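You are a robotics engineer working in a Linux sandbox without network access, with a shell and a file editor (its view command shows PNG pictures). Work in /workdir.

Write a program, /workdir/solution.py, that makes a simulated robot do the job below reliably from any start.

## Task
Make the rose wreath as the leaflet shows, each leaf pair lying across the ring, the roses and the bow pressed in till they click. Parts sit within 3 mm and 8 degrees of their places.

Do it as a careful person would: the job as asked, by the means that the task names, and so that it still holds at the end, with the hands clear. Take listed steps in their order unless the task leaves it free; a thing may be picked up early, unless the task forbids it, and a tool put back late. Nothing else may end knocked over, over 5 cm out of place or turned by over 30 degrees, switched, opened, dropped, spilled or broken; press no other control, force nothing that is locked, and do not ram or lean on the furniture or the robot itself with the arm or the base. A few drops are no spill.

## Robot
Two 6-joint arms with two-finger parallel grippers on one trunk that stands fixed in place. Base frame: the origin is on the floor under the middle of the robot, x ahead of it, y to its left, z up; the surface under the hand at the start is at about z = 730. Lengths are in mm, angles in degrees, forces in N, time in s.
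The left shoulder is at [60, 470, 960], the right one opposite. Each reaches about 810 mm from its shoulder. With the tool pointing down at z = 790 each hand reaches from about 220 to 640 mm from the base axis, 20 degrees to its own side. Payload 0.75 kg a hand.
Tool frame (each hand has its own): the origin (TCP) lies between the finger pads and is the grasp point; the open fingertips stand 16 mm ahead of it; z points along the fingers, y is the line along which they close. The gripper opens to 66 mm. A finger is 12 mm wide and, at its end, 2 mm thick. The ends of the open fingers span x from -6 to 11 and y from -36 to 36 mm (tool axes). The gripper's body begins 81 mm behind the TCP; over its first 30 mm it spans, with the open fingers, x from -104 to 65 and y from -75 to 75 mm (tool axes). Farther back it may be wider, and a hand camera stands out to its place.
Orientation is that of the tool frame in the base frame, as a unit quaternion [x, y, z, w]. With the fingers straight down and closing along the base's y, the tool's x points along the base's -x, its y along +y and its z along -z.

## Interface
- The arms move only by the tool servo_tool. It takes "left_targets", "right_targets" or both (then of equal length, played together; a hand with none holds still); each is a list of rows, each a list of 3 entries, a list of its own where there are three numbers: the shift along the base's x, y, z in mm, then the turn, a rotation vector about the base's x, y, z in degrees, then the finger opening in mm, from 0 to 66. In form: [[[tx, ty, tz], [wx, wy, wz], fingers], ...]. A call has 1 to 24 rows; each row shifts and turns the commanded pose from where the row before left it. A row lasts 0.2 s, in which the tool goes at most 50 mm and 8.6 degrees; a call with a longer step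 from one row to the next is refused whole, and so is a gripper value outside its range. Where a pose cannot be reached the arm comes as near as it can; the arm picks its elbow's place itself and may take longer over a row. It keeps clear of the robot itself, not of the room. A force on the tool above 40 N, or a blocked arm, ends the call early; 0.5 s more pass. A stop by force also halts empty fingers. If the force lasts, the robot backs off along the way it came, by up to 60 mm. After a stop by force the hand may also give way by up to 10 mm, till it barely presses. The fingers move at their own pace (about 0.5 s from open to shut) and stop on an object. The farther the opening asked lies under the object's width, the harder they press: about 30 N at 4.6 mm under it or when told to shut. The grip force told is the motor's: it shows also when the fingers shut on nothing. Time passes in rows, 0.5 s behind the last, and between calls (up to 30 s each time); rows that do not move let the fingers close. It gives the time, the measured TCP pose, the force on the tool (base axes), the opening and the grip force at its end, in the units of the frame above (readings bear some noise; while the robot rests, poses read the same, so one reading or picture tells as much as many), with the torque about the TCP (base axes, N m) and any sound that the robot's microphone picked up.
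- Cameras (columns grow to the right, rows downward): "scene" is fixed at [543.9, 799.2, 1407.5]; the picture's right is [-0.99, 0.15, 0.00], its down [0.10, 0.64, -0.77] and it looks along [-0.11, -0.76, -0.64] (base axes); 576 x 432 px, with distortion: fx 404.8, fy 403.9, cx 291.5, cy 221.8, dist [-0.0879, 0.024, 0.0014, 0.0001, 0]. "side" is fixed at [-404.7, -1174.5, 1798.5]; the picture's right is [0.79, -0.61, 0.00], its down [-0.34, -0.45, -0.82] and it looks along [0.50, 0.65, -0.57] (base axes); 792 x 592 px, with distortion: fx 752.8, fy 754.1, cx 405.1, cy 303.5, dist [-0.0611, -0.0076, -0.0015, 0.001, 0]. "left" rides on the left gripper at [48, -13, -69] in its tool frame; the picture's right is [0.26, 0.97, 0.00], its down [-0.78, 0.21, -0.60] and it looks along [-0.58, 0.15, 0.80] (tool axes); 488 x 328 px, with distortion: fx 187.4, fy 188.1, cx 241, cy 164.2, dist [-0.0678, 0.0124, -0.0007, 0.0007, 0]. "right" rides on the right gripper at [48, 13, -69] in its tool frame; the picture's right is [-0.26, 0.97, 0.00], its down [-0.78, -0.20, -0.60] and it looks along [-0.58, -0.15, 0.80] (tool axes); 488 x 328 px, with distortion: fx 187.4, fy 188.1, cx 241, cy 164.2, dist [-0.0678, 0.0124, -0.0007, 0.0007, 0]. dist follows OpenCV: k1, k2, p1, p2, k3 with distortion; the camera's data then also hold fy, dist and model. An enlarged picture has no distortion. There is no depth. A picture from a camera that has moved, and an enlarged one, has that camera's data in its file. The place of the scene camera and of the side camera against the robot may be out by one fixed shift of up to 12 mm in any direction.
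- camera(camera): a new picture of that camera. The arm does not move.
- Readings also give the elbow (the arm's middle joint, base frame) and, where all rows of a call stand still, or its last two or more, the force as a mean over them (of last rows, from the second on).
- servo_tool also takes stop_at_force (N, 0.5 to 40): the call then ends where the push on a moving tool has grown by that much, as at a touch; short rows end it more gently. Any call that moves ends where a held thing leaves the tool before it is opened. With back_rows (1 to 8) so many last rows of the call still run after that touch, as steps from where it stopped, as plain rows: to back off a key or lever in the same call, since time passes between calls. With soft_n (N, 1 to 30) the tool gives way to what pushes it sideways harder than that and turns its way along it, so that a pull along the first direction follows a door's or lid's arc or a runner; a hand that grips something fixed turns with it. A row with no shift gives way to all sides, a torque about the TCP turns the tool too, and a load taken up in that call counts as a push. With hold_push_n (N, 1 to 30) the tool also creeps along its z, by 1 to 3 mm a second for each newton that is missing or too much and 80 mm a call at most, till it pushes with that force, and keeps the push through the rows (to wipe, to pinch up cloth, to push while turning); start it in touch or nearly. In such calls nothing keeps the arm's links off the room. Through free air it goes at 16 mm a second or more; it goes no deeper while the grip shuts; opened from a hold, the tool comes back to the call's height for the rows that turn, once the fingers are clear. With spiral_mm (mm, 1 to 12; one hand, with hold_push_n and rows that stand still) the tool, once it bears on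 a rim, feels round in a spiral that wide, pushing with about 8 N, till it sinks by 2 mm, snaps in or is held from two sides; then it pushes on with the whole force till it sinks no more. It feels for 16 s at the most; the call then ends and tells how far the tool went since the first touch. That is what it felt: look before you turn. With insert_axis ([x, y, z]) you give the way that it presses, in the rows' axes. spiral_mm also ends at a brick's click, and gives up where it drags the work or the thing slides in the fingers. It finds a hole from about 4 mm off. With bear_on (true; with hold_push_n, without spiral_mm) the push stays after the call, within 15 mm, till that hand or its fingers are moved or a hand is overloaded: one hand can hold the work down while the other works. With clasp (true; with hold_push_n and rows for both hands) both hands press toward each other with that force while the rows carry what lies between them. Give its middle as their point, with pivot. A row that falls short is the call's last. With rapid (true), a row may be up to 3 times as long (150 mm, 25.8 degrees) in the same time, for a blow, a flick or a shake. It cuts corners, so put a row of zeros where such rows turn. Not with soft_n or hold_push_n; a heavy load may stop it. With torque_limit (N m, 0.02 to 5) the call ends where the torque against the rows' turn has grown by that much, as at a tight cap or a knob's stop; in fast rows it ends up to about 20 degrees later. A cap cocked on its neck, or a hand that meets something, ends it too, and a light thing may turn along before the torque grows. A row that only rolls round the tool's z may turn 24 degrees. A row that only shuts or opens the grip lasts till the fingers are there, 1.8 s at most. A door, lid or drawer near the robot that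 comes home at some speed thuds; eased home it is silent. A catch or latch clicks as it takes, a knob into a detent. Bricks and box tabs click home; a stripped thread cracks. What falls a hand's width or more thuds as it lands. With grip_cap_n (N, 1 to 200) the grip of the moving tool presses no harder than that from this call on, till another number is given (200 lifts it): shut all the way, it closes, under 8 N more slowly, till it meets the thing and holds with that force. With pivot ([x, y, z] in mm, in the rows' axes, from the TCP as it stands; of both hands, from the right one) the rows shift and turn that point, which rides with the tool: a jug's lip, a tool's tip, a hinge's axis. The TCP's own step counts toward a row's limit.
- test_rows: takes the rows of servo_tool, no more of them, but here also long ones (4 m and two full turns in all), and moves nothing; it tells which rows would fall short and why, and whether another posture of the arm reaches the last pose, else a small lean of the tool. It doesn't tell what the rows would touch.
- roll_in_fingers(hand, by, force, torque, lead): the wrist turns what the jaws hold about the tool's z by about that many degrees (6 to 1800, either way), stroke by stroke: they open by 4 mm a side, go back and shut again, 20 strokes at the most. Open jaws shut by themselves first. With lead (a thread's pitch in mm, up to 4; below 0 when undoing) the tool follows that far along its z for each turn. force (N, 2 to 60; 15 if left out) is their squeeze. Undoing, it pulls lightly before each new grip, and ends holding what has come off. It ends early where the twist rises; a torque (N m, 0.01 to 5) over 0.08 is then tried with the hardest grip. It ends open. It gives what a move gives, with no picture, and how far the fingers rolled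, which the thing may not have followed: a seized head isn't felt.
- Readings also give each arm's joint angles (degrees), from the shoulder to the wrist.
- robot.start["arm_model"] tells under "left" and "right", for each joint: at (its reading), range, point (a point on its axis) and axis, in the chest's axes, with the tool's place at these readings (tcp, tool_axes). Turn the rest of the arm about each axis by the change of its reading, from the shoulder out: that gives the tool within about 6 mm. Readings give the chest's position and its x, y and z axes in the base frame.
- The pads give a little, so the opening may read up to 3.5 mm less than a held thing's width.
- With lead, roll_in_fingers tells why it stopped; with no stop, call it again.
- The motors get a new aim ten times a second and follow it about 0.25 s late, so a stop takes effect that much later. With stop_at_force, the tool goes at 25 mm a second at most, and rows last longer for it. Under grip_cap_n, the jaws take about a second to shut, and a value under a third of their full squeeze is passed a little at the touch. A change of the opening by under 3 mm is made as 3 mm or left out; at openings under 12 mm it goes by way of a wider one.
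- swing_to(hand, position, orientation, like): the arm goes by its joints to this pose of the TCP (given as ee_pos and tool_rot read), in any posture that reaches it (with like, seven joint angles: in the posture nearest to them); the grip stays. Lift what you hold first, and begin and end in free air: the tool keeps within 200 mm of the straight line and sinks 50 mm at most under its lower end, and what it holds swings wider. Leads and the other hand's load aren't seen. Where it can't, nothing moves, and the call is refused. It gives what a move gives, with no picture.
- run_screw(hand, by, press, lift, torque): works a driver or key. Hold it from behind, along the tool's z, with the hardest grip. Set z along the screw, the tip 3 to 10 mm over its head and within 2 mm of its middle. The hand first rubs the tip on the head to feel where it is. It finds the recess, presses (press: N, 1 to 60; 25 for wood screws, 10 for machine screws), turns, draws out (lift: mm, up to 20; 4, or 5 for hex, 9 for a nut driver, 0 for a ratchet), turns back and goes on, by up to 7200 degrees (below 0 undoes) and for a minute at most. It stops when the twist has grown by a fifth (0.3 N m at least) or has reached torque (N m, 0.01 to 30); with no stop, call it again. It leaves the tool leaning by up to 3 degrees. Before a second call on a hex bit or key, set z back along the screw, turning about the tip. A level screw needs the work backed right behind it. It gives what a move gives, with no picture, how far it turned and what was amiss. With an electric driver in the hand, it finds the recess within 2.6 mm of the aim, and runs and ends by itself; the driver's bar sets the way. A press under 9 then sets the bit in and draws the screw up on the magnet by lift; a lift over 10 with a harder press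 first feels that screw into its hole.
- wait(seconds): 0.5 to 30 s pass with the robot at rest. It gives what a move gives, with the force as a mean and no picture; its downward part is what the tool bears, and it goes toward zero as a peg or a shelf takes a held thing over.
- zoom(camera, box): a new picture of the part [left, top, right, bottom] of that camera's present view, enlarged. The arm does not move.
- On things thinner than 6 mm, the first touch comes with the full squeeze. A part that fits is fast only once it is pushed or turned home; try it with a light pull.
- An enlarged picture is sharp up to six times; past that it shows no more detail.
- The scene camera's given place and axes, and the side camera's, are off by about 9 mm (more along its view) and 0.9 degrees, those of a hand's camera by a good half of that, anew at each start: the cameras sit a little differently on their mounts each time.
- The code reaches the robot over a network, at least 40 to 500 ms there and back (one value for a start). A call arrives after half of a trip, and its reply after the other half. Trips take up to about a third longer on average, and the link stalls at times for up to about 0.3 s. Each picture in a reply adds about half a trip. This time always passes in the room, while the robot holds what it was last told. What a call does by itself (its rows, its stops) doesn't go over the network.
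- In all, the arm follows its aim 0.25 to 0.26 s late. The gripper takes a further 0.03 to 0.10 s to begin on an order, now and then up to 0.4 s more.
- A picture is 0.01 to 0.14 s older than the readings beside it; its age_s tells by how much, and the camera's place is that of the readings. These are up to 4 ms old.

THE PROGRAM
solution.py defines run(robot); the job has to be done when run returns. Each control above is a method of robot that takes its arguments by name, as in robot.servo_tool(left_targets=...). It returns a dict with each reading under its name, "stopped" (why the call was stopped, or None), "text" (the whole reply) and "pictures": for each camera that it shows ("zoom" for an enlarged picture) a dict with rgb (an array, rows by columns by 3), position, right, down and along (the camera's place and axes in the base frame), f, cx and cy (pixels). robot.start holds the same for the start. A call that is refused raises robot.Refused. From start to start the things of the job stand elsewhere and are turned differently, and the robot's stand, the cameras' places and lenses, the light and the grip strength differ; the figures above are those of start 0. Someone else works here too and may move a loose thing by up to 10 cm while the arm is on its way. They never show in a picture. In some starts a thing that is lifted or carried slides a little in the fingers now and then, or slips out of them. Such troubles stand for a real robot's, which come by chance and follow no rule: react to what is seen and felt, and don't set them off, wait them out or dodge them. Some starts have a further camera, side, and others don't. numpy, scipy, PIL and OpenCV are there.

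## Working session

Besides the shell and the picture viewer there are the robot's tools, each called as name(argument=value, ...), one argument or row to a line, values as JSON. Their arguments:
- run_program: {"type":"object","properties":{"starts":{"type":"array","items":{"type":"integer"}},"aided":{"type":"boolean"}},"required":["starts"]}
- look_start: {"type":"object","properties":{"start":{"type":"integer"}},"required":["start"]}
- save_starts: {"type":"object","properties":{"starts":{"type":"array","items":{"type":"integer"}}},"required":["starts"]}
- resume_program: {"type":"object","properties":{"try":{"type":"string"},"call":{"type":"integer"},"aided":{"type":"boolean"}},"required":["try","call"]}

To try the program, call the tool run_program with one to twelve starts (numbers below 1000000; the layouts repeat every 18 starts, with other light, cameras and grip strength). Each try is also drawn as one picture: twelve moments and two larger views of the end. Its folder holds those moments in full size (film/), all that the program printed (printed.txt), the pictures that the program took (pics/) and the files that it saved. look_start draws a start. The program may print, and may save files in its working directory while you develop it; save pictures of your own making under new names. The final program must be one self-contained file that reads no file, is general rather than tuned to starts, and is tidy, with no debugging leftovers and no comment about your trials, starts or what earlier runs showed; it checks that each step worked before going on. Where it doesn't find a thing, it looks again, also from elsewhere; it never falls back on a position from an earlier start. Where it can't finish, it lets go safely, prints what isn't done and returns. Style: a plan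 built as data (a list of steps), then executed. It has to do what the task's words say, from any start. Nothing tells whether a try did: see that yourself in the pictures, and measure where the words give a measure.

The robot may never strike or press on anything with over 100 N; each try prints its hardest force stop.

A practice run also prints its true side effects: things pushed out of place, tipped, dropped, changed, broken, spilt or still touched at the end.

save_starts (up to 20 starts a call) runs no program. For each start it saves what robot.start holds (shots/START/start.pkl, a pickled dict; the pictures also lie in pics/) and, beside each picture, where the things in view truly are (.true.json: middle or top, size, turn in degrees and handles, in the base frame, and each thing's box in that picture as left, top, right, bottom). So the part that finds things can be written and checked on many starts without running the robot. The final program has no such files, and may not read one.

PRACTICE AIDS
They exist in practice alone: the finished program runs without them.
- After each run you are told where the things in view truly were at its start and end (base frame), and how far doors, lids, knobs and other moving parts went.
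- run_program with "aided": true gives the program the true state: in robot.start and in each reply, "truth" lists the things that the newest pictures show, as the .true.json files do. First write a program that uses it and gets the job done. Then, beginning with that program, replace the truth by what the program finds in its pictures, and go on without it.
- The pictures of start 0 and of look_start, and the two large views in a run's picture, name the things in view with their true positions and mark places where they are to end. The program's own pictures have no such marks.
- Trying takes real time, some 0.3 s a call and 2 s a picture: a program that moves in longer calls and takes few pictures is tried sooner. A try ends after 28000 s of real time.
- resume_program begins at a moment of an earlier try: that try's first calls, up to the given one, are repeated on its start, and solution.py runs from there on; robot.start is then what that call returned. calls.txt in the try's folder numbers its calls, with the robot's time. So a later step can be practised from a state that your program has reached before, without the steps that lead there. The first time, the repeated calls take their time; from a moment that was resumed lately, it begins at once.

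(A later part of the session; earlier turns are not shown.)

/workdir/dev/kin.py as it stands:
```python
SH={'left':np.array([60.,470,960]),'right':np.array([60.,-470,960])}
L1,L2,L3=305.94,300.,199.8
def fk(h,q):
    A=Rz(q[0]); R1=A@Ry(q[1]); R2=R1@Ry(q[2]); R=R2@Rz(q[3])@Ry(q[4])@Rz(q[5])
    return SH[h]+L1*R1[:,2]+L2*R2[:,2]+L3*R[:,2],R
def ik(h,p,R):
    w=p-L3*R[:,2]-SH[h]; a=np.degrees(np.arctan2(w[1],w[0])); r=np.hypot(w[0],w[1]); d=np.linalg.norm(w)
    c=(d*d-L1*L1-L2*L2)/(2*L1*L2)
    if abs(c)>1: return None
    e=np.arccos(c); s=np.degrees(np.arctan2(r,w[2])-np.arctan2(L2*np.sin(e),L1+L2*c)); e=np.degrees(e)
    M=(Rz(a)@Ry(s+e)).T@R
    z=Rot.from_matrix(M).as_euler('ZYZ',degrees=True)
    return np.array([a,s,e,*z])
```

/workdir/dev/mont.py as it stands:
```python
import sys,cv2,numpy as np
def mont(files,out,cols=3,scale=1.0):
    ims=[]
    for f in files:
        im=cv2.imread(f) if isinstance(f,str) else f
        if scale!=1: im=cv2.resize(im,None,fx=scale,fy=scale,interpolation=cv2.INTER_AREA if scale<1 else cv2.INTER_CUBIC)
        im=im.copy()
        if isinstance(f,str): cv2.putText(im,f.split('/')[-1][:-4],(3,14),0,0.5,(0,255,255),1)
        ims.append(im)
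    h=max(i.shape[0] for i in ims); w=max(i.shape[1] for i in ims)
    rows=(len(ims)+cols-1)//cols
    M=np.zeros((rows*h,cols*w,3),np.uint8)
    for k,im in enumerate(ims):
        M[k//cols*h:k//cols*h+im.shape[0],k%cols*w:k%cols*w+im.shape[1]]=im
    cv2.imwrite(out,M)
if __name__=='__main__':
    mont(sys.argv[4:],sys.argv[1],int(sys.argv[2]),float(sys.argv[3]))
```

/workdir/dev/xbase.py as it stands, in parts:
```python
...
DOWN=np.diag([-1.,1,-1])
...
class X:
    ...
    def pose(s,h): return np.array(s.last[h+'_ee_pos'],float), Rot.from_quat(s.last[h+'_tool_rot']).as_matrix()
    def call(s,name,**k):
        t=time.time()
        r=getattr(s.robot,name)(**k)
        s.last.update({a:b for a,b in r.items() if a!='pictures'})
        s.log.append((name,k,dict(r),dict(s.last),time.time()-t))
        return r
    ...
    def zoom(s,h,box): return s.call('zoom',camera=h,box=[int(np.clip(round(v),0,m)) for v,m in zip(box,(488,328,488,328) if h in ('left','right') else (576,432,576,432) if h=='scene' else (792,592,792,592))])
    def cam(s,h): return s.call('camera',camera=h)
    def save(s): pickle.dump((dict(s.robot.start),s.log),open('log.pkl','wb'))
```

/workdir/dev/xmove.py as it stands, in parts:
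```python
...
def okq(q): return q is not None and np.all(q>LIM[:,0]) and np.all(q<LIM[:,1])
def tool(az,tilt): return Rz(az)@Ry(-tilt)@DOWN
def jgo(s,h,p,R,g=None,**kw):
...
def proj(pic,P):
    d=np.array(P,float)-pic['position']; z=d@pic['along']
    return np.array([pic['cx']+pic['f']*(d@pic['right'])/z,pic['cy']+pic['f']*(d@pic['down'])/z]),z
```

View /workdir/pics/m.png

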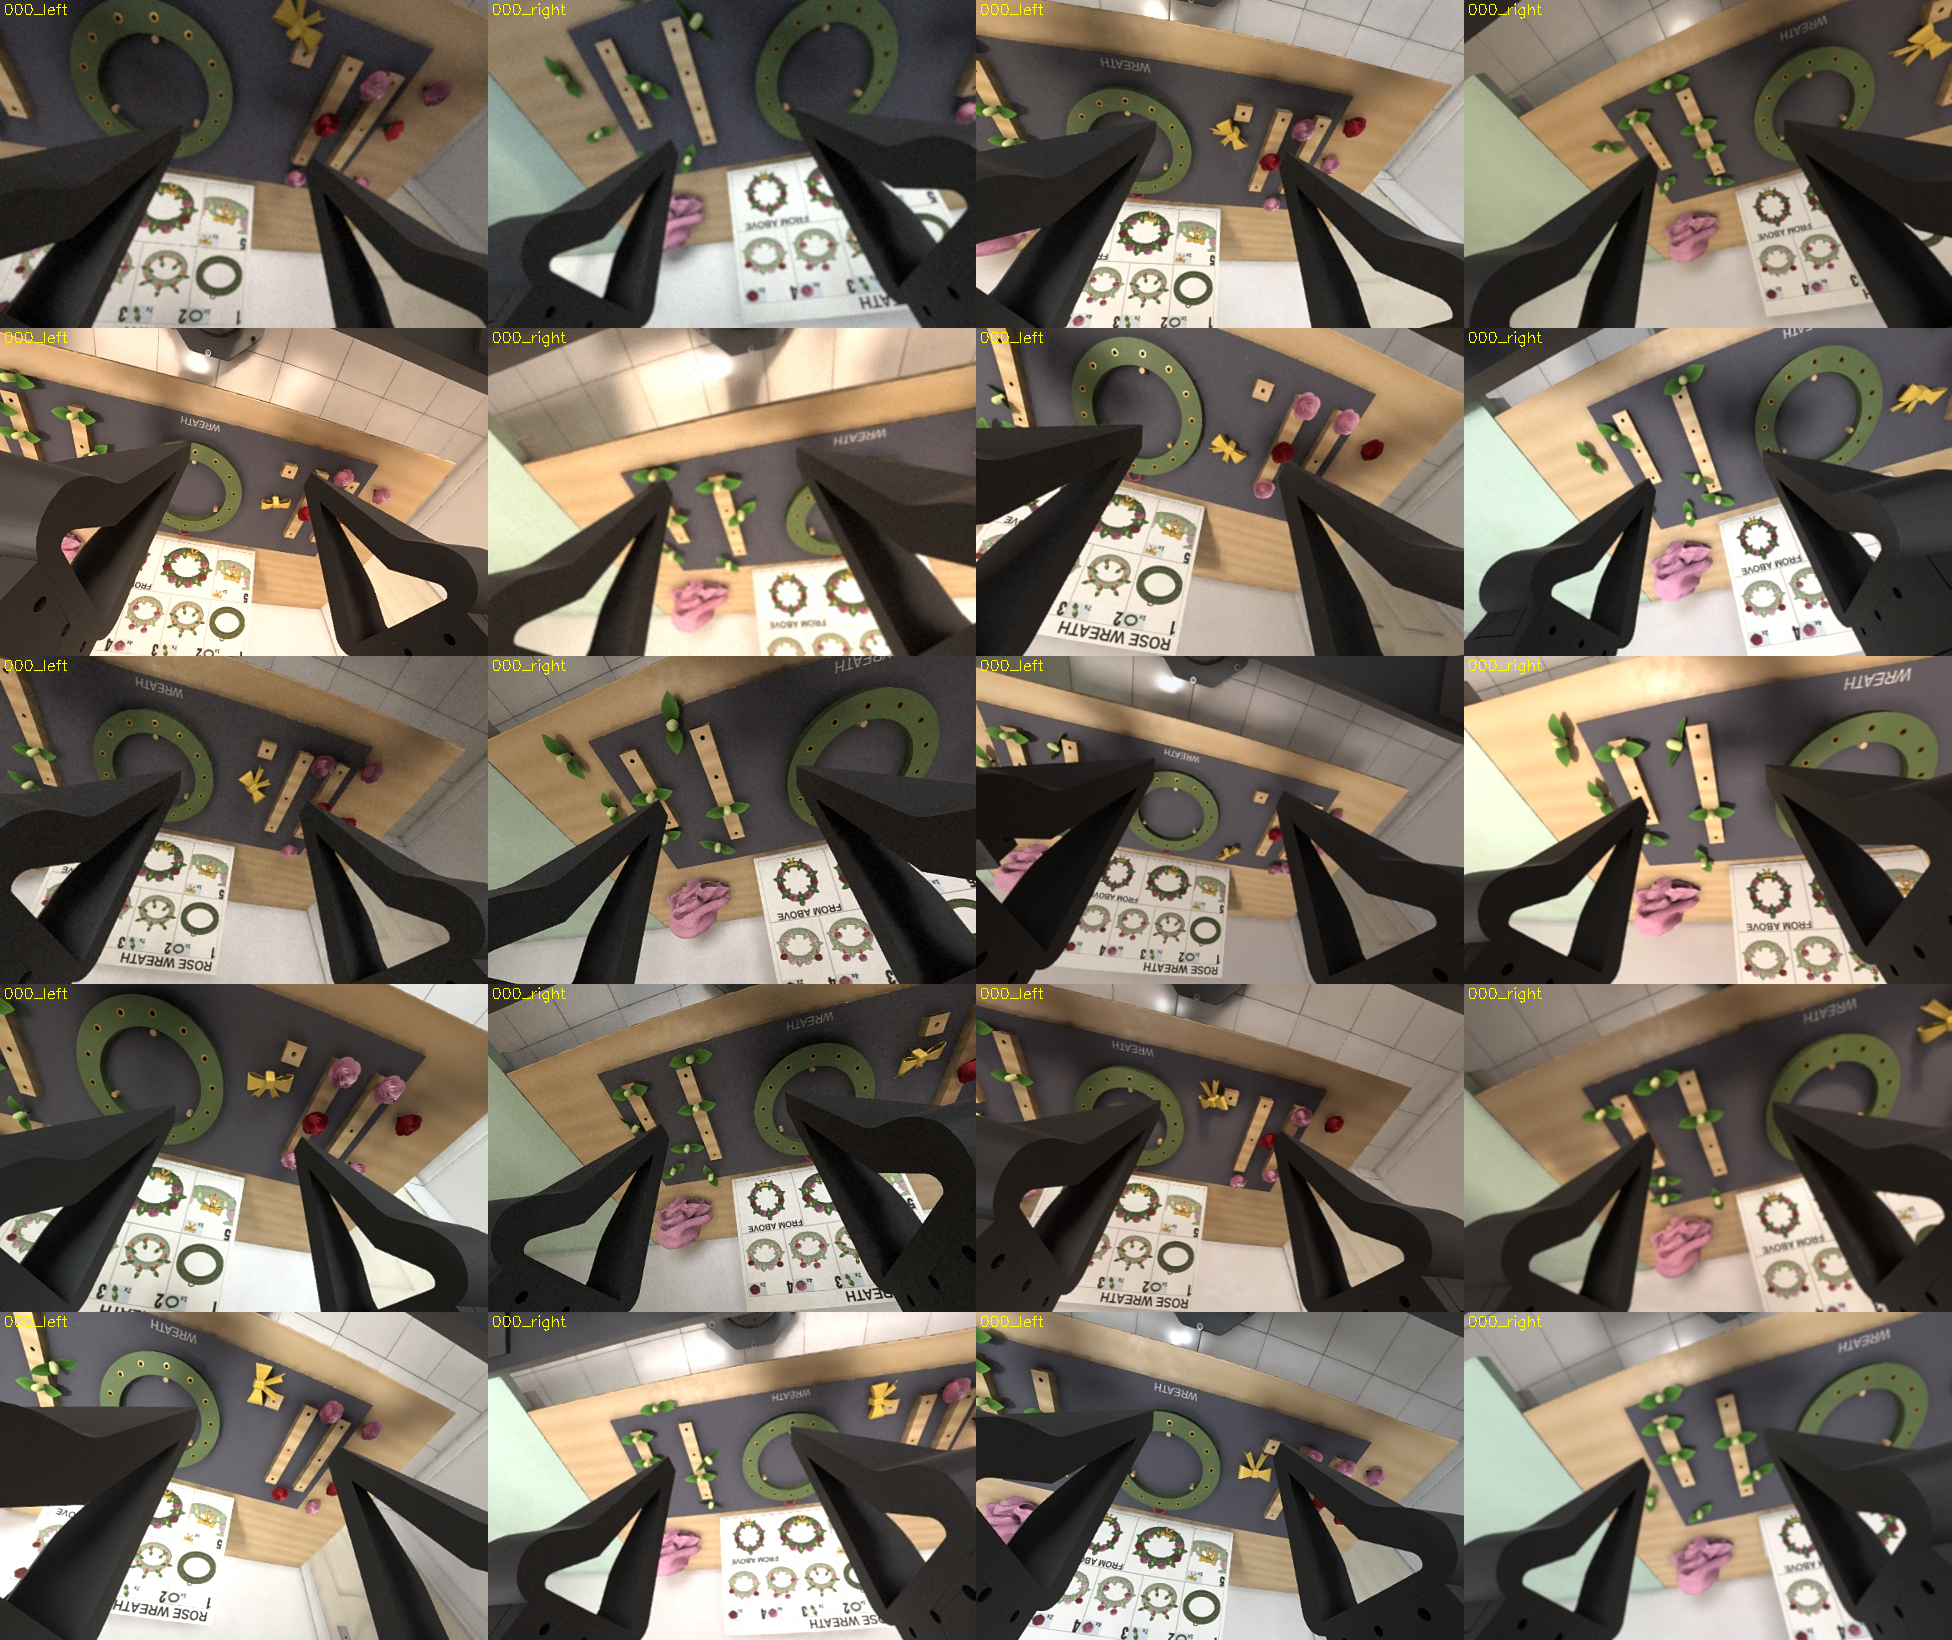

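```bash
cd /workdir; cat dev/xbase.py dev/kin.py dev/xmove.py > solution.py; cat >> solution.py <<'E'
def zoomat(x,h,P,size):
    pic=x.cam(h)['pictures'][h]; uv,z=proj(pic,P); w=size*187/z/2
    x.zoom(h,[uv[0]-w,uv[1]-w,uv[0]+w,uv[1]+w])
def run(robot):
    x=X(robot)
    jgo(x,'left',[330,330,1000],DOWN); jgo(x,'right',[380,-200,960],DOWN)
    jgo(x,'left',[380,130,960],tool(-90,62))
    for az in (0,90,180-10,45):
        for g in (66,13):
            jgo(x,'right',[380,-200,960],tool(az,0),g=g); x.call('wait',seconds=1)
            p=x.pose('right')[0]
            if g==66: zoomat(x,'left',p+[0,0,110],330)
            zoomat(x,'left',p+[0,0,35],120)
    jgo(x,'right',[380,-200,960],tool(90,0),g=66)
    jgo(x,'right',[380,-130,1010],tool(90,70)); zoomat(x,'left',x.pose('right')[0],130); zoomat(x,'left',x.pose('right')[0],330)
    jgo(x,'right',[380,-200,960],tool(0,0),g=66)
    jgo(x,'left',[330,330,1000],DOWN)
    for h,sg in (('right',-1),('left',1)):
        jgo(x,h,[480,sg*430,900],tool(0,10))
        for g in (66,44,13):
            jgo(x,h,[480,sg*430,900],tool(0,10),g=g); x.call('wait',seconds=1)
            x.cam(h); x.zoom(h,[130,70,350,218])
        x.g[h]=66
    rng=np.random.default_rng(0)
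    for h,sg in (('right',-1),('left',1)):
        n=0
        while n<22:
            c=np.array([470,0,752.])+rng.uniform(-1,1,3)*[50,40,0]
            if n>=14: c=np.array([450,sg*290,752.])+rng.uniform(-1,1,3)*[50,40,0]
            R=tool(-sg*50+rng.uniform(-90,90),rng.uniform(-10,40)); d=rng.uniform(70,190)
            p=c-R@[-d*0.3,0,d]
            q=ik(h,p,R)
            if not okq(q) or q[2]<30 or p[2]<825 or p[0]>540: continue
            n+=1
            q0=ik(h,*x.cmd[h]); pm=fk(h,(q+q0)/2)
            if pm[0][2]<850: jgo(x,h,*fk(h,(q+q0)/2-[0,8,0,0,0,0]))
            jgo(x,h,p,R); x.cam(h); x.zoom(h,[100,0,380,188])
        jgo(x,h,[330,sg*330,1000],DOWN)
    x.save()
E
```

```text
(no output)
```

run_program(
  starts=[0,4,13],
  aided=true,
)

```text
start 0: the program ran to its end; ended at 188 s after 220 calls; force stops 0; side effects: none; picture: runs/007_start0/film.png
truly, at the start (base frame, mm): leaf pair middle [381.0, -189.0, 745.0], turned 33.0 degrees; leaf pair middle [593.0, -223.0, 752.0], turned 122.0 degrees; leaf pair middle [473.0, -225.0, 755.0], turned -90.0 degrees; leaf pair middle [535.0, -225.0, 755.0], turned -90.0 degrees; leaf pair middle [378.0, -376.0, 752.0], turned 96.0 degrees; leaf pair middle [496.0, -418.0, 746.0], turned -13.0 degrees; leaf pair middle [548.0, -360.0, 752.0], turned 12.0 degrees; ribbon bow middle [541.0, 198.0, 747.0], turned 152.0 degrees; pink rose middle [364.0, 355.0, 759.0], turned -90.0 degrees; red rose middle [578.0, 372.0, 756.0], turned -16.0 degrees; pink rose middle [499.0, 444.0, 750.0], turned -116.0 degrees; pink rose middle [364.0, 275.0, 759.0], turned -90.0 degrees; red rose middle [401.0, 448.0, 750.0], turned 36.0 degrees; pink rose middle [578.0, 276.0, 756.0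], turned 130.0 degrees; wreath ring middle [483.0, 0.0, 744.0], turned -90.0 degrees; wreath project board middle [464.0, 0.0, 741.0], turned -90.0 degrees
truly, at the end (base frame, mm): leaf pair middle [381.0, -189.0, 745.0], turned 33.0 degrees; leaf pair middle [593.0, -223.0, 752.0], turned 122.0 degrees; leaf pair middle [473.0, -225.0, 755.0], turned -90.0 degrees; leaf pair middle [535.0, -225.0, 755.0], turned -90.0 degrees; leaf pair middle [378.0, -376.0, 752.0], turned 96.0 degrees; leaf pair middle [496.0, -418.0, 746.0], turned -13.0 degrees; leaf pair middle [548.0, -360.0, 752.0], turned 12.0 degrees; ribbon bow middle [541.0, 198.0, 747.0], turned 152.0 degrees; pink rose middle [364.0, 355.0, 759.0], turned -90.0 degrees; red rose middle [578.0, 372.0, 756.0], turned -16.0 degrees; pink rose middle [499.0, 444.0, 750.0], turned -116.0 degrees; pink rose middle [364.0, 275.0, 759.0], turned -90.0 degrees; red rose middle [401.0, 448.0, 750.0], turned 36.0 degrees; pink rose middle [578.0, 276.0, 756.0], turned 130.0 degrees; wreath project board middle [464.0, 0.0, 741.0], turned -90.0 degrees; wreath ring middle [483.0, 0.0, 744.0], turned -90.0 degrees
 2.4 0. ] dq [ 0.1  1.2 -1.7 -0.2  3.  -0.9] g 66.0
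left t 148.5 cmd [439.5 123.2 858.2] err [-1.1  4.4 -8.2] [ 0.1  1.9 -1. ] dq [ 1.1  1.  -0.2 -3.5  1.6  4.3] g 66.0
left t 150.0 cmd [371.7  71.6 892.4] err [ -3.7   6.7 -12.7] [ 0.8  1.6 -0.7] dq [ 0.6  0.5  1.4 -2.3 -0.7  2.6] g 66.0
left t 151.4 cmd [319.7  29.8 833.7] err [-1.6  6.5 -0.1] [ 0.5  0.5 -0.8] dq [ 0.3 -1.1  1.7 -0.1 -0.9  0.7] g 66.0
left t 153.3 cmd [426.   52.7 885.2] err [-0.8  5.8 -2.7] [ 0.1  0.3 -0. ] dq [ 0.4 -0.7  1.8 -0.2 -0.9  0.4] g 66.0
left t 154.8 cmd [452.   46.1 846.6] err [-5.3  2.7 -2.7] [-0.3  1.2 -0.3] dq [ 0.2 -0.6  1.6 -1.4 -0.5  1. ] g 66.0
left t 156.5 cmd [468.3  90.7 908.3] err [ -1.3   0.6 -12.5] [ 0.8  2.5 -0.3] dq [ 0.3  2.1 -1.5 -0.6  2.   0. ] g 66.0
left t 157.8 cmd [475.9 140.5 841.5] err [0.2 1.  2.1] [ 0.2  1.2 -0.5] dq [ 0.2  0.5 -1.4  0.6  2.  -1. ] g 66.0
left t 159.4 cmd [469.1  87.7 907.9] err [ -3.4   3.8 -18.5] [ 0.4  3.2 -0.5] dq [ 0.7  2.1 -0.  -1.7  1.3  1.2] g 66.0
left t 160.9 cmd [455.   52.6 839.3] err [-2.6  5.  -3.7] [-0.4  1.6 -0.2] dq [ 0.7 -0.5  1.7 -1.5 -0.4  1.2] g 66.0
left t 162.6 cmd [467.6 107.5 869. ] err [ -1.7   1.6 -11.6] [ 0.6  2.7 -0.2] dq [ 0.5  2.  -1.4 -1.3  2.1  0.8] g 66.0
left t 164.9 cmd [514.2 425.3 886.5] err [ 0.   0.5 -6.8] [-0.4  3.   0. ] dq [ 0.1  2.5 -2.5  0.1  2.9 -1. ] g 66.0
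left t 166.2 cmd [483.1 359.2 832.3] err [0.  2.  6.8] [-0.1  2.   0.4] dq [ 0.4  0.4 -2.   0.   3.5 -0.9] g 66.0
left t 168.4 cmd [418.9 351.7 865.3] err [-1.6  2.  -1.7] [-0.8  2.4 -0.6] dq [ 0.9  1.2 -1.3 -0.6  2.9  1. ] g 66.0
left t 170.3 cmd [418.6 305.6 853.7] err [-5.5  3.4  1.7] [-1.   1.1 -0.2] dq [ 0.9 -0.9  0.9 -2.1  0.6  2.3] g 66.0
left t 173.5 cmd [276.9 201.9 872.2] err [0.4 0.3 5.8] [-0.1 -0.5 -0.6] dq [-0.2 -1.   0.2  0.4  0.3  0.4] g 66.0
left t 176.2 cmd [320.8 255.3 876.3] err [-2.1  0.3  1.4] [-0.3  0.6  0.1] dq [ 0.2 -0.3  0.  -0.8  0.6  0.5] g 66.0
left t 178.2 cmd [418.1 354.3 847.4] err [-1.9 -0.6  6.7] [-0.9  0.8 -0.8] dq [ 0.6 -0.7 -0.6  0.6  2.6 -0.3] g 66.0
left t 179.7 cmd [379.1 302.  879.9] err [-1.3  1.1  0.1] [-1.1  1.4 -0.4] dq [ 1.2  0.1 -0.3 -3.4  1.4  3.7] g 66.0
left t 181.1 cmd [345.3 254.5 842.3] err [0.7 1.  7.4] [-0.9 -0.1 -0.4] dq [ 0.7 -1.5  0.3 -1.8 -0.1  2.5] g 66.0
left t 184.8 cmd [491.6 350.1 873.9] err [-6.7 -0.9  0.1] [0.3 2.7 0.1] dq [-0.1  0.5 -0.9 -0.5  3.   0. ] g 66.0
left t 188.3 cmd [ 330  330 1000] err [1.5 0.1 1.9] [-0.5  0.3 -0.1] dq [ 0.5  0.2 -0.6 -0.6  0.5  0.8] g 66.0

start 4: the program ran to its end; ended at 195 s after 220 calls; force stops 0; side effects: none; picture: runs/007_start4/film.png
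truly, at the start (base frame, mm): leaf pair middle [399.0, -125.0, 755.0], turned -90.0 degrees; leaf pair middle [360.0, -225.0, 752.0], turned -94.0 degrees; leaf pair middle [472.0, -100.0, 752.0], turned -48.0 degrees; leaf pair middle [630.0, -160.0, 752.0], turned -148.0 degrees; leaf pair middle [415.0, -271.0, 752.0], turned -95.0 degrees; leaf pair middle [461.0, -240.0, 755.0], turned -90.0 degrees; leaf pair middle [571.0, -283.0, 752.0], turned -154.0 degrees; ribbon bow middle [501.0, 298.0, 747.0], turned 106.0 degrees; pink rose middle [394.0, 415.0, 756.0], turned 38.0 degrees; red rose middle [499.0, 454.0, 759.0], turned -90.0 degrees; pink rose middle [640.0, 520.0, 750.0], turned 82.0 degrees; pink rose middle [496.0, 547.0, 750.0], turned -73.0 degrees; red rose middle [499.0, 374.0, 759.0], turned -90.0 degrees; pink rose middle [416.0, 536.0, 750.0], turned -44.0 degrees; wreath ring middle [533.0, 100.0, 744.0], turned -90.0 degrees; wreath project board middle [514.0, 100.0, 741.0], turned -90.0 degrees
truly, at the end (base frame, mm): leaf pair middle [399.0, -125.0, 755.0], turned -90.0 degrees; leaf pair middle [360.0, -225.0, 752.0], turned -94.0 degrees; leaf pair middle [472.0, -100.0, 752.0], turned -48.0 degrees; leaf pair middle [630.0, -160.0, 752.0], turned -148.0 degrees; leaf pair middle [415.0, -271.0, 752.0], turned -95.0 degrees; leaf pair middle [461.0, -240.0, 755.0], turned -90.0 degrees; leaf pair middle [571.0, -283.0, 752.0], turned -154.0 degrees; ribbon bow middle [501.0, 298.0, 747.0], turned 106.0 degrees; pink rose middle [394.0, 415.0, 756.0], turned 38.0 degrees; red rose middle [499.0, 454.0, 759.0], turned -90.0 degrees; pink rose middle [640.0, 520.0, 750.0], turned 82.0 degrees; pink rose middle [496.0, 547.0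, 750.0], turned -73.0 degrees; red rose middle [499.0, 374.0, 759.0], turned -90.0 degrees; pink rose middle [416.0, 536.0, 750.0], turned -44.0 degrees; wreath project board middle [514.0, 100.0, 741.0], turned -90.0 degrees; wreath ring middle [533.0, 100.0, 744.0], turned -90.0 degrees
0.9 2.4 0. ] dq [ 0.3  1.2 -1.7 -0.2  3.  -0.7] g 66.0
left t 152.6 cmd [439.5 123.2 858.2] err [-1.   3.7 -9. ] [ 0.3  1.8 -0.7] dq [ 0.9  1.1 -0.3 -2.8  1.4  3.3] g 66.0
left t 154.4 cmd [371.7  71.6 892.4] err [ -3.    6.1 -13.6] [ 1.2  1.4 -0.4] dq [ 0.4  0.8  1.1 -1.3 -0.4  1.6] g 66.0
left t 155.8 cmd [319.7  29.8 833.7] err [-1.6  4.3 -2. ] [ 0.2  0.4 -0.5] dq [ 0.2 -0.5  1.3  0.1 -0.8  0.1] g 66.0
left t 157.8 cmd [426.   52.7 885.2] err [-1.1  2.9 -3.2] [-0.1  0.4  0.1] dq [ 0.3 -0.3  1.1 -0.5 -0.7  0.3] g 66.0
left t 159.2 cmd [452.   46.1 846.6] err [-5.1  3.5 -4.6] [0.3 1.5 0. ] dq [ 0.2 -0.1  0.9 -1.1  0.4  0.6] g 66.0
left t 161.1 cmd [468.3  90.7 908.3] err [ -2.   -0.7 -14.1] [0.8 2.3 0. ] dq [ 0.   2.1 -1.1 -0.5  1.3 -0.4] g 66.0
left t 162.5 cmd [475.9 140.5 841.5] err [-0.   0.9  3.3] [ 0.4  1.4 -0.5] dq [ 0.2  0.5 -1.6  0.8  2.3 -1.5] g 66.0
left t 164.1 cmd [469.1  87.7 907.9] err [ -3.7   3.8 -17.5] [ 0.4  3.2 -0.5] dq [ 0.7  2.  -0.  -1.6  1.4  1.1] g 66.0
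left t 165.7 cmd [455.   52.6 839.3] err [-4.2  4.1 -3. ] [-0.4  1.6 -0.4] dq [ 0.5 -0.7  1.9 -1.5 -0.4  1.2] g 66.0
left t 167.3 cmd [467.6 107.5 869. ] err [ -3.4   2.  -12. ] [ 0.7  2.5 -0.2] dq [ 0.3  1.6 -0.7 -1.   1.6  0.6] g 66.0
left t 169.7 cmd [514.2 425.3 886.5] err [-2.7  0.3 -8.3] [-0.1  3.1  0.2] dq [ 0.1  2.1 -1.5  0.2  2.3 -1.2] g 66.0
left t 171.1 cmd [483.1 359.2 832.3] err [-0.2 -0.1  4.2] [0.3 1.9 0.1] dq [-0.   0.7 -2.   0.4  3.1 -1.1] g 66.0
left t 173.4 cmd [418.9 351.7 865.3] err [-1.   2.2 -2.2] [-0.8  2.4 -0.8] dq [ 1.   1.3 -1.4 -0.6  2.9  1.3] g 66.0
left t 175.4 cmd [418.6 305.6 853.7] err [-5.6  3.4  0.2] [-0.8  0.9 -0.3] dq [ 0.8 -0.7  1.1 -1.7  0.2  2.1] g 66.0
left t 178.8 cmd [276.9 201.9 872.2] err [ 0.3  1.3 -0.3] [ 0.5 -0.1 -0.7] dq [-0.1 -0.   0.3  0.5 -0.   0.3] g 66.0
left t 181.6 cmd [320.8 255.3 876.3] err [-2.  -0.6 -0.7] [0.1 0.5 0. ] dq [-0.2  0.1  0.  -0.3  0.3 -0. ] g 66.0
left t 183.6 cmd [418.1 354.3 847.4] err [-1.  -3.   4.5] [-0.9  0.9 -0.8] dq [ 0.1 -0.2 -0.8  0.5  2.2 -0.6] g 66.0
left t 185.3 cmd [379.1 302.  879.9] err [-2.3  1.6 -1. ] [-0.7  1.  -0.4] dq [ 0.9 -0.   0.2 -2.5  0.7  2.9] g 66.0
left t 186.8 cmd [345.3 254.5 842.3] err [0.4 0.7 5.4] [-0.9 -0.  -0.1] dq [ 0.5 -1.2  0.2 -1.6 -0.1  1.9] g 66.0
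left t 190.9 cmd [491.6 350.1 873.9] err [-5.1 -1.  -0.3] [0.3 2.4 0.2] dq [-0.1  0.7 -1.  -0.4  2.8 -0.1] g 66.0
left t 194.5 cmd [ 330  330 1000] err [2.9 0.  1.2] [-0.5  0.2 -0.2] dq [ 0.6  0.4 -0.7 -0.5  0.3  0.9] g 66.0

start 13: the program ran to its end; ended at 274 s after 220 calls; force stops 0; side effects: none; picture: runs/007_start13/film.png
truly, at the start (base frame, mm): leaf pair middle [295.0, -274.0, 746.0], turned -89.0 degrees; leaf pair middle [429.0, -198.0, 748.0], turned 119.0 degrees; leaf pair middle [473.0, -225.0, 755.0], turned -90.0 degrees; leaf pair middle [573.0, -220.0, 745.0], turned 67.0 degrees; leaf pair middle [349.0, -340.0, 755.0], turned -90.0 degrees; leaf pair middle [411.0, -340.0, 755.0], turned -90.0 degrees; leaf pair middle [516.0, -388.0, 752.0], turned 29.0 degrees; ribbon bow middle [343.0, 174.0, 753.0], turned -173.0 degrees; pink rose middle [585.0, 420.0, 750.0], turned 133.0 degrees; red rose middle [510.0, 438.0, 750.0], turned 41.0 degrees; pink rose middle [423.0, 415.0, 750.0], turned 178.0 degrees; pink rose middle [345.0, 309.0, 756.0], turned -12.0 degrees; red rose middle [563.0, 307.0, 756.0], turned -154.0 degrees; pink rose middle [347.0, 415.0, 750.0], turned -86.0 degrees; wreath ring middle [483.0, 0.0, 744.0], turned -90.0 degrees; wreath project board middle [464.0, 0.0, 741.0], turned -90.0 degrees
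truly, at the end (base frame, mm): leaf pair middle [295.0, -274.0, 746.0], turned -89.0 degrees; leaf pair middle [429.0, -198.0, 748.0], turned 119.0 degrees; leaf pair middle [473.0, -225.0, 755.0], turned -90.0 degrees; leaf pair middle [573.0, -220.0, 745.0], turned 67.0 degrees; leaf pair middle [349.0, -340.0, 755.0], turned -90.0 degrees; leaf pair middle [411.0, -340.0, 755.0], turned -90.0 degrees; leaf pair middle [516.0, -388.0, 752.0], turned 29.0 degrees; ribbon bow middle [436.0, 184.0, 751.0], turned -131.0 degrees; pink rose middle [585.0, 420.0, 750.0], turned 133.0 degrees; red rose middle [510.0, 438.0, 750.0], turned 41.0 degrees; pink rose middle [423.0, 415.0, 750.0], turned 178.0 degrees; pink rose middle [345.0, 309.0, 756.0], turned -12.0 degrees; red rose middle [563.0, 307.0, 756.0], turned -154.0 degrees; pink rose middle [347.0, 415.0, 750.0], turned -86.0 degrees; wreath project board middle [464.0, 0.0, 741.0], turned -90.0 degrees; wreath ring middle [483.0, 0.0, 744.0], turned -90.0 degrees
 dq [ 0.2  1.1 -1.6 -0.4  2.9 -0.6] g 65.9
left t 214.5 cmd [439.5 123.2 858.2] err [-2.   3.6 -8.4] [ 0.2  1.8 -1.1] dq [ 0.9  0.9 -0.1 -3.2  1.5  4.1] g 65.9
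left t 217.3 cmd [371.7  71.6 892.4] err [ -4.    7.8 -13. ] [ 1.   1.7 -0.4] dq [ 0.6  0.4  1.5 -2.  -0.5  2.2] g 65.9
left t 219.0 cmd [319.7  29.8 833.7] err [-2.6  4.3  0.6] [ 0.1  0.5 -0.8] dq [ 0.1 -1.   1.5 -0.2 -0.9  0.6] g 65.9
left t 222.2 cmd [426.   52.7 885.2] err [-1.9  4.5 -2.1] [-0.1  0.5  0.3] dq [ 0.3 -0.7  1.7 -0.5 -0.8  0.1] g 65.9
left t 224.8 cmd [452.   46.1 846.6] err [-4.6  4.8 -4. ] [ 0.1  1.3 -0.2] dq [ 0.3 -0.4  1.5 -1.2 -0.   1. ] g 65.9
left t 227.7 cmd [468.3  90.7 908.3] err [ -1.3   1.4 -12.9] [ 0.5  2.4 -0.1] dq [ 0.4  1.8 -0.8 -1.   1.4  0.3] g 65.9
left t 229.3 cmd [475.9 140.5 841.5] err [-0.1  1.   3.2] [ 0.2  1.4 -0.5] dq [ 0.3  0.5 -1.5  0.6  2.3 -1.2] g 65.9
left t 232.1 cmd [469.1  87.7 907.9] err [ -5.7   4.2 -17.1] [ 0.6  3.3 -0.6] dq [ 0.5  1.7  0.3 -1.4  1.4  1. ] g 65.9
left t 233.9 cmd [455.   52.6 839.3] err [-3.4  4.7 -1.6] [-0.3  1.7 -0.4] dq [ 0.6 -0.6  1.5 -1.5  0.   1.3] g 65.9
left t 236.7 cmd [467.6 107.5 869. ] err [ -2.7   4.2 -10.5] [ 0.7  2.5 -0.2] dq [ 0.6  1.4 -0.5 -1.1  1.8  0.9] g 65.9
left t 240.2 cmd [514.2 425.3 886.5] err [-4.4  1.9 -6.6] [-0.2  3.1 -0.1] dq [ 0.3  1.7 -1.2  0.3  2.5 -0.7] g 65.9
left t 242.8 cmd [483.1 359.2 832.3] err [-3.7  1.9  4.8] [-0.2  2.1 -0. ] dq [ 0.4  0.1 -1.  -0.1  2.9 -0.3] g 65.9
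left t 246.1 cmd [418.9 351.7 865.3] err [-1.   3.8 -0.5] [-0.6  2.1 -0.8] dq [ 1.1  1.  -1.3 -0.4  3.   1.3] g 65.9
left t 249.3 cmd [418.6 305.6 853.7] err [-6.5  3.1  2.2] [-0.8  1.  -0.3] dq [ 0.7 -1.   1.  -1.7  0.7  2. ] g 65.9
left t 253.6 cmd [276.9 201.9 872.2] err [0.2 0.3 5.1] [-0.1 -0.6 -1. ] dq [-0.3 -1.   0.5  0.7  0.   0.3] g 65.9
left t 257.5 cmd [320.8 255.3 876.3] err [-2.1  1.1  0.2] [-0.1  0.3  0. ] dq [ 0.1 -0.3  0.4 -0.3  0.1  0.2] g 65.9
left t 259.8 cmd [418.1 354.3 847.4] err [-1.4 -0.6  6. ] [-1.1  1.  -0.9] dq [ 0.7 -0.4 -0.8  0.5  2.8 -0.2] g 65.9
left t 262.6 cmd [379.1 302.  879.9] err [-2.5  1.4 -0. ] [-0.8  1.2 -0.5] dq [ 0.9 -0.1 -0.  -2.7  1.2  3.2] g 65.9
left t 264.3 cmd [345.3 254.5 842.3] err [-0.1 -0.5  7.3] [-1.  -0.5 -0.1] dq [ 0.2 -1.5  0.3 -0.9 -0.1  0.9] g 65.9
left t 269.2 cmd [491.6 350.1 873.9] err [-5.8 -0.6  1.3] [0.1 2.6 0.2] dq [ 0.   0.5 -1.  -0.7  3.   0.1] g 65.9
left t 274.0 cmd [ 330  330 1000] err [1.3 0.6 1.6] [-0.7  0.2  0. ] dq [ 0.7  0.  -0.3 -0.7  0.2  0.8] g 65.9
```

```bash
cd /workdir; ls runs; d=runs/007_start0; grep STOP $d/printed.txt; python3 dev/mont.py pics/m.png 4 1 $(ls $d/pics/*zoom.png | head -20)
```

```text
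002_start0
003_start0
004_start0
005_start0
006_start0
007_start0
007_start13
007_start4
```

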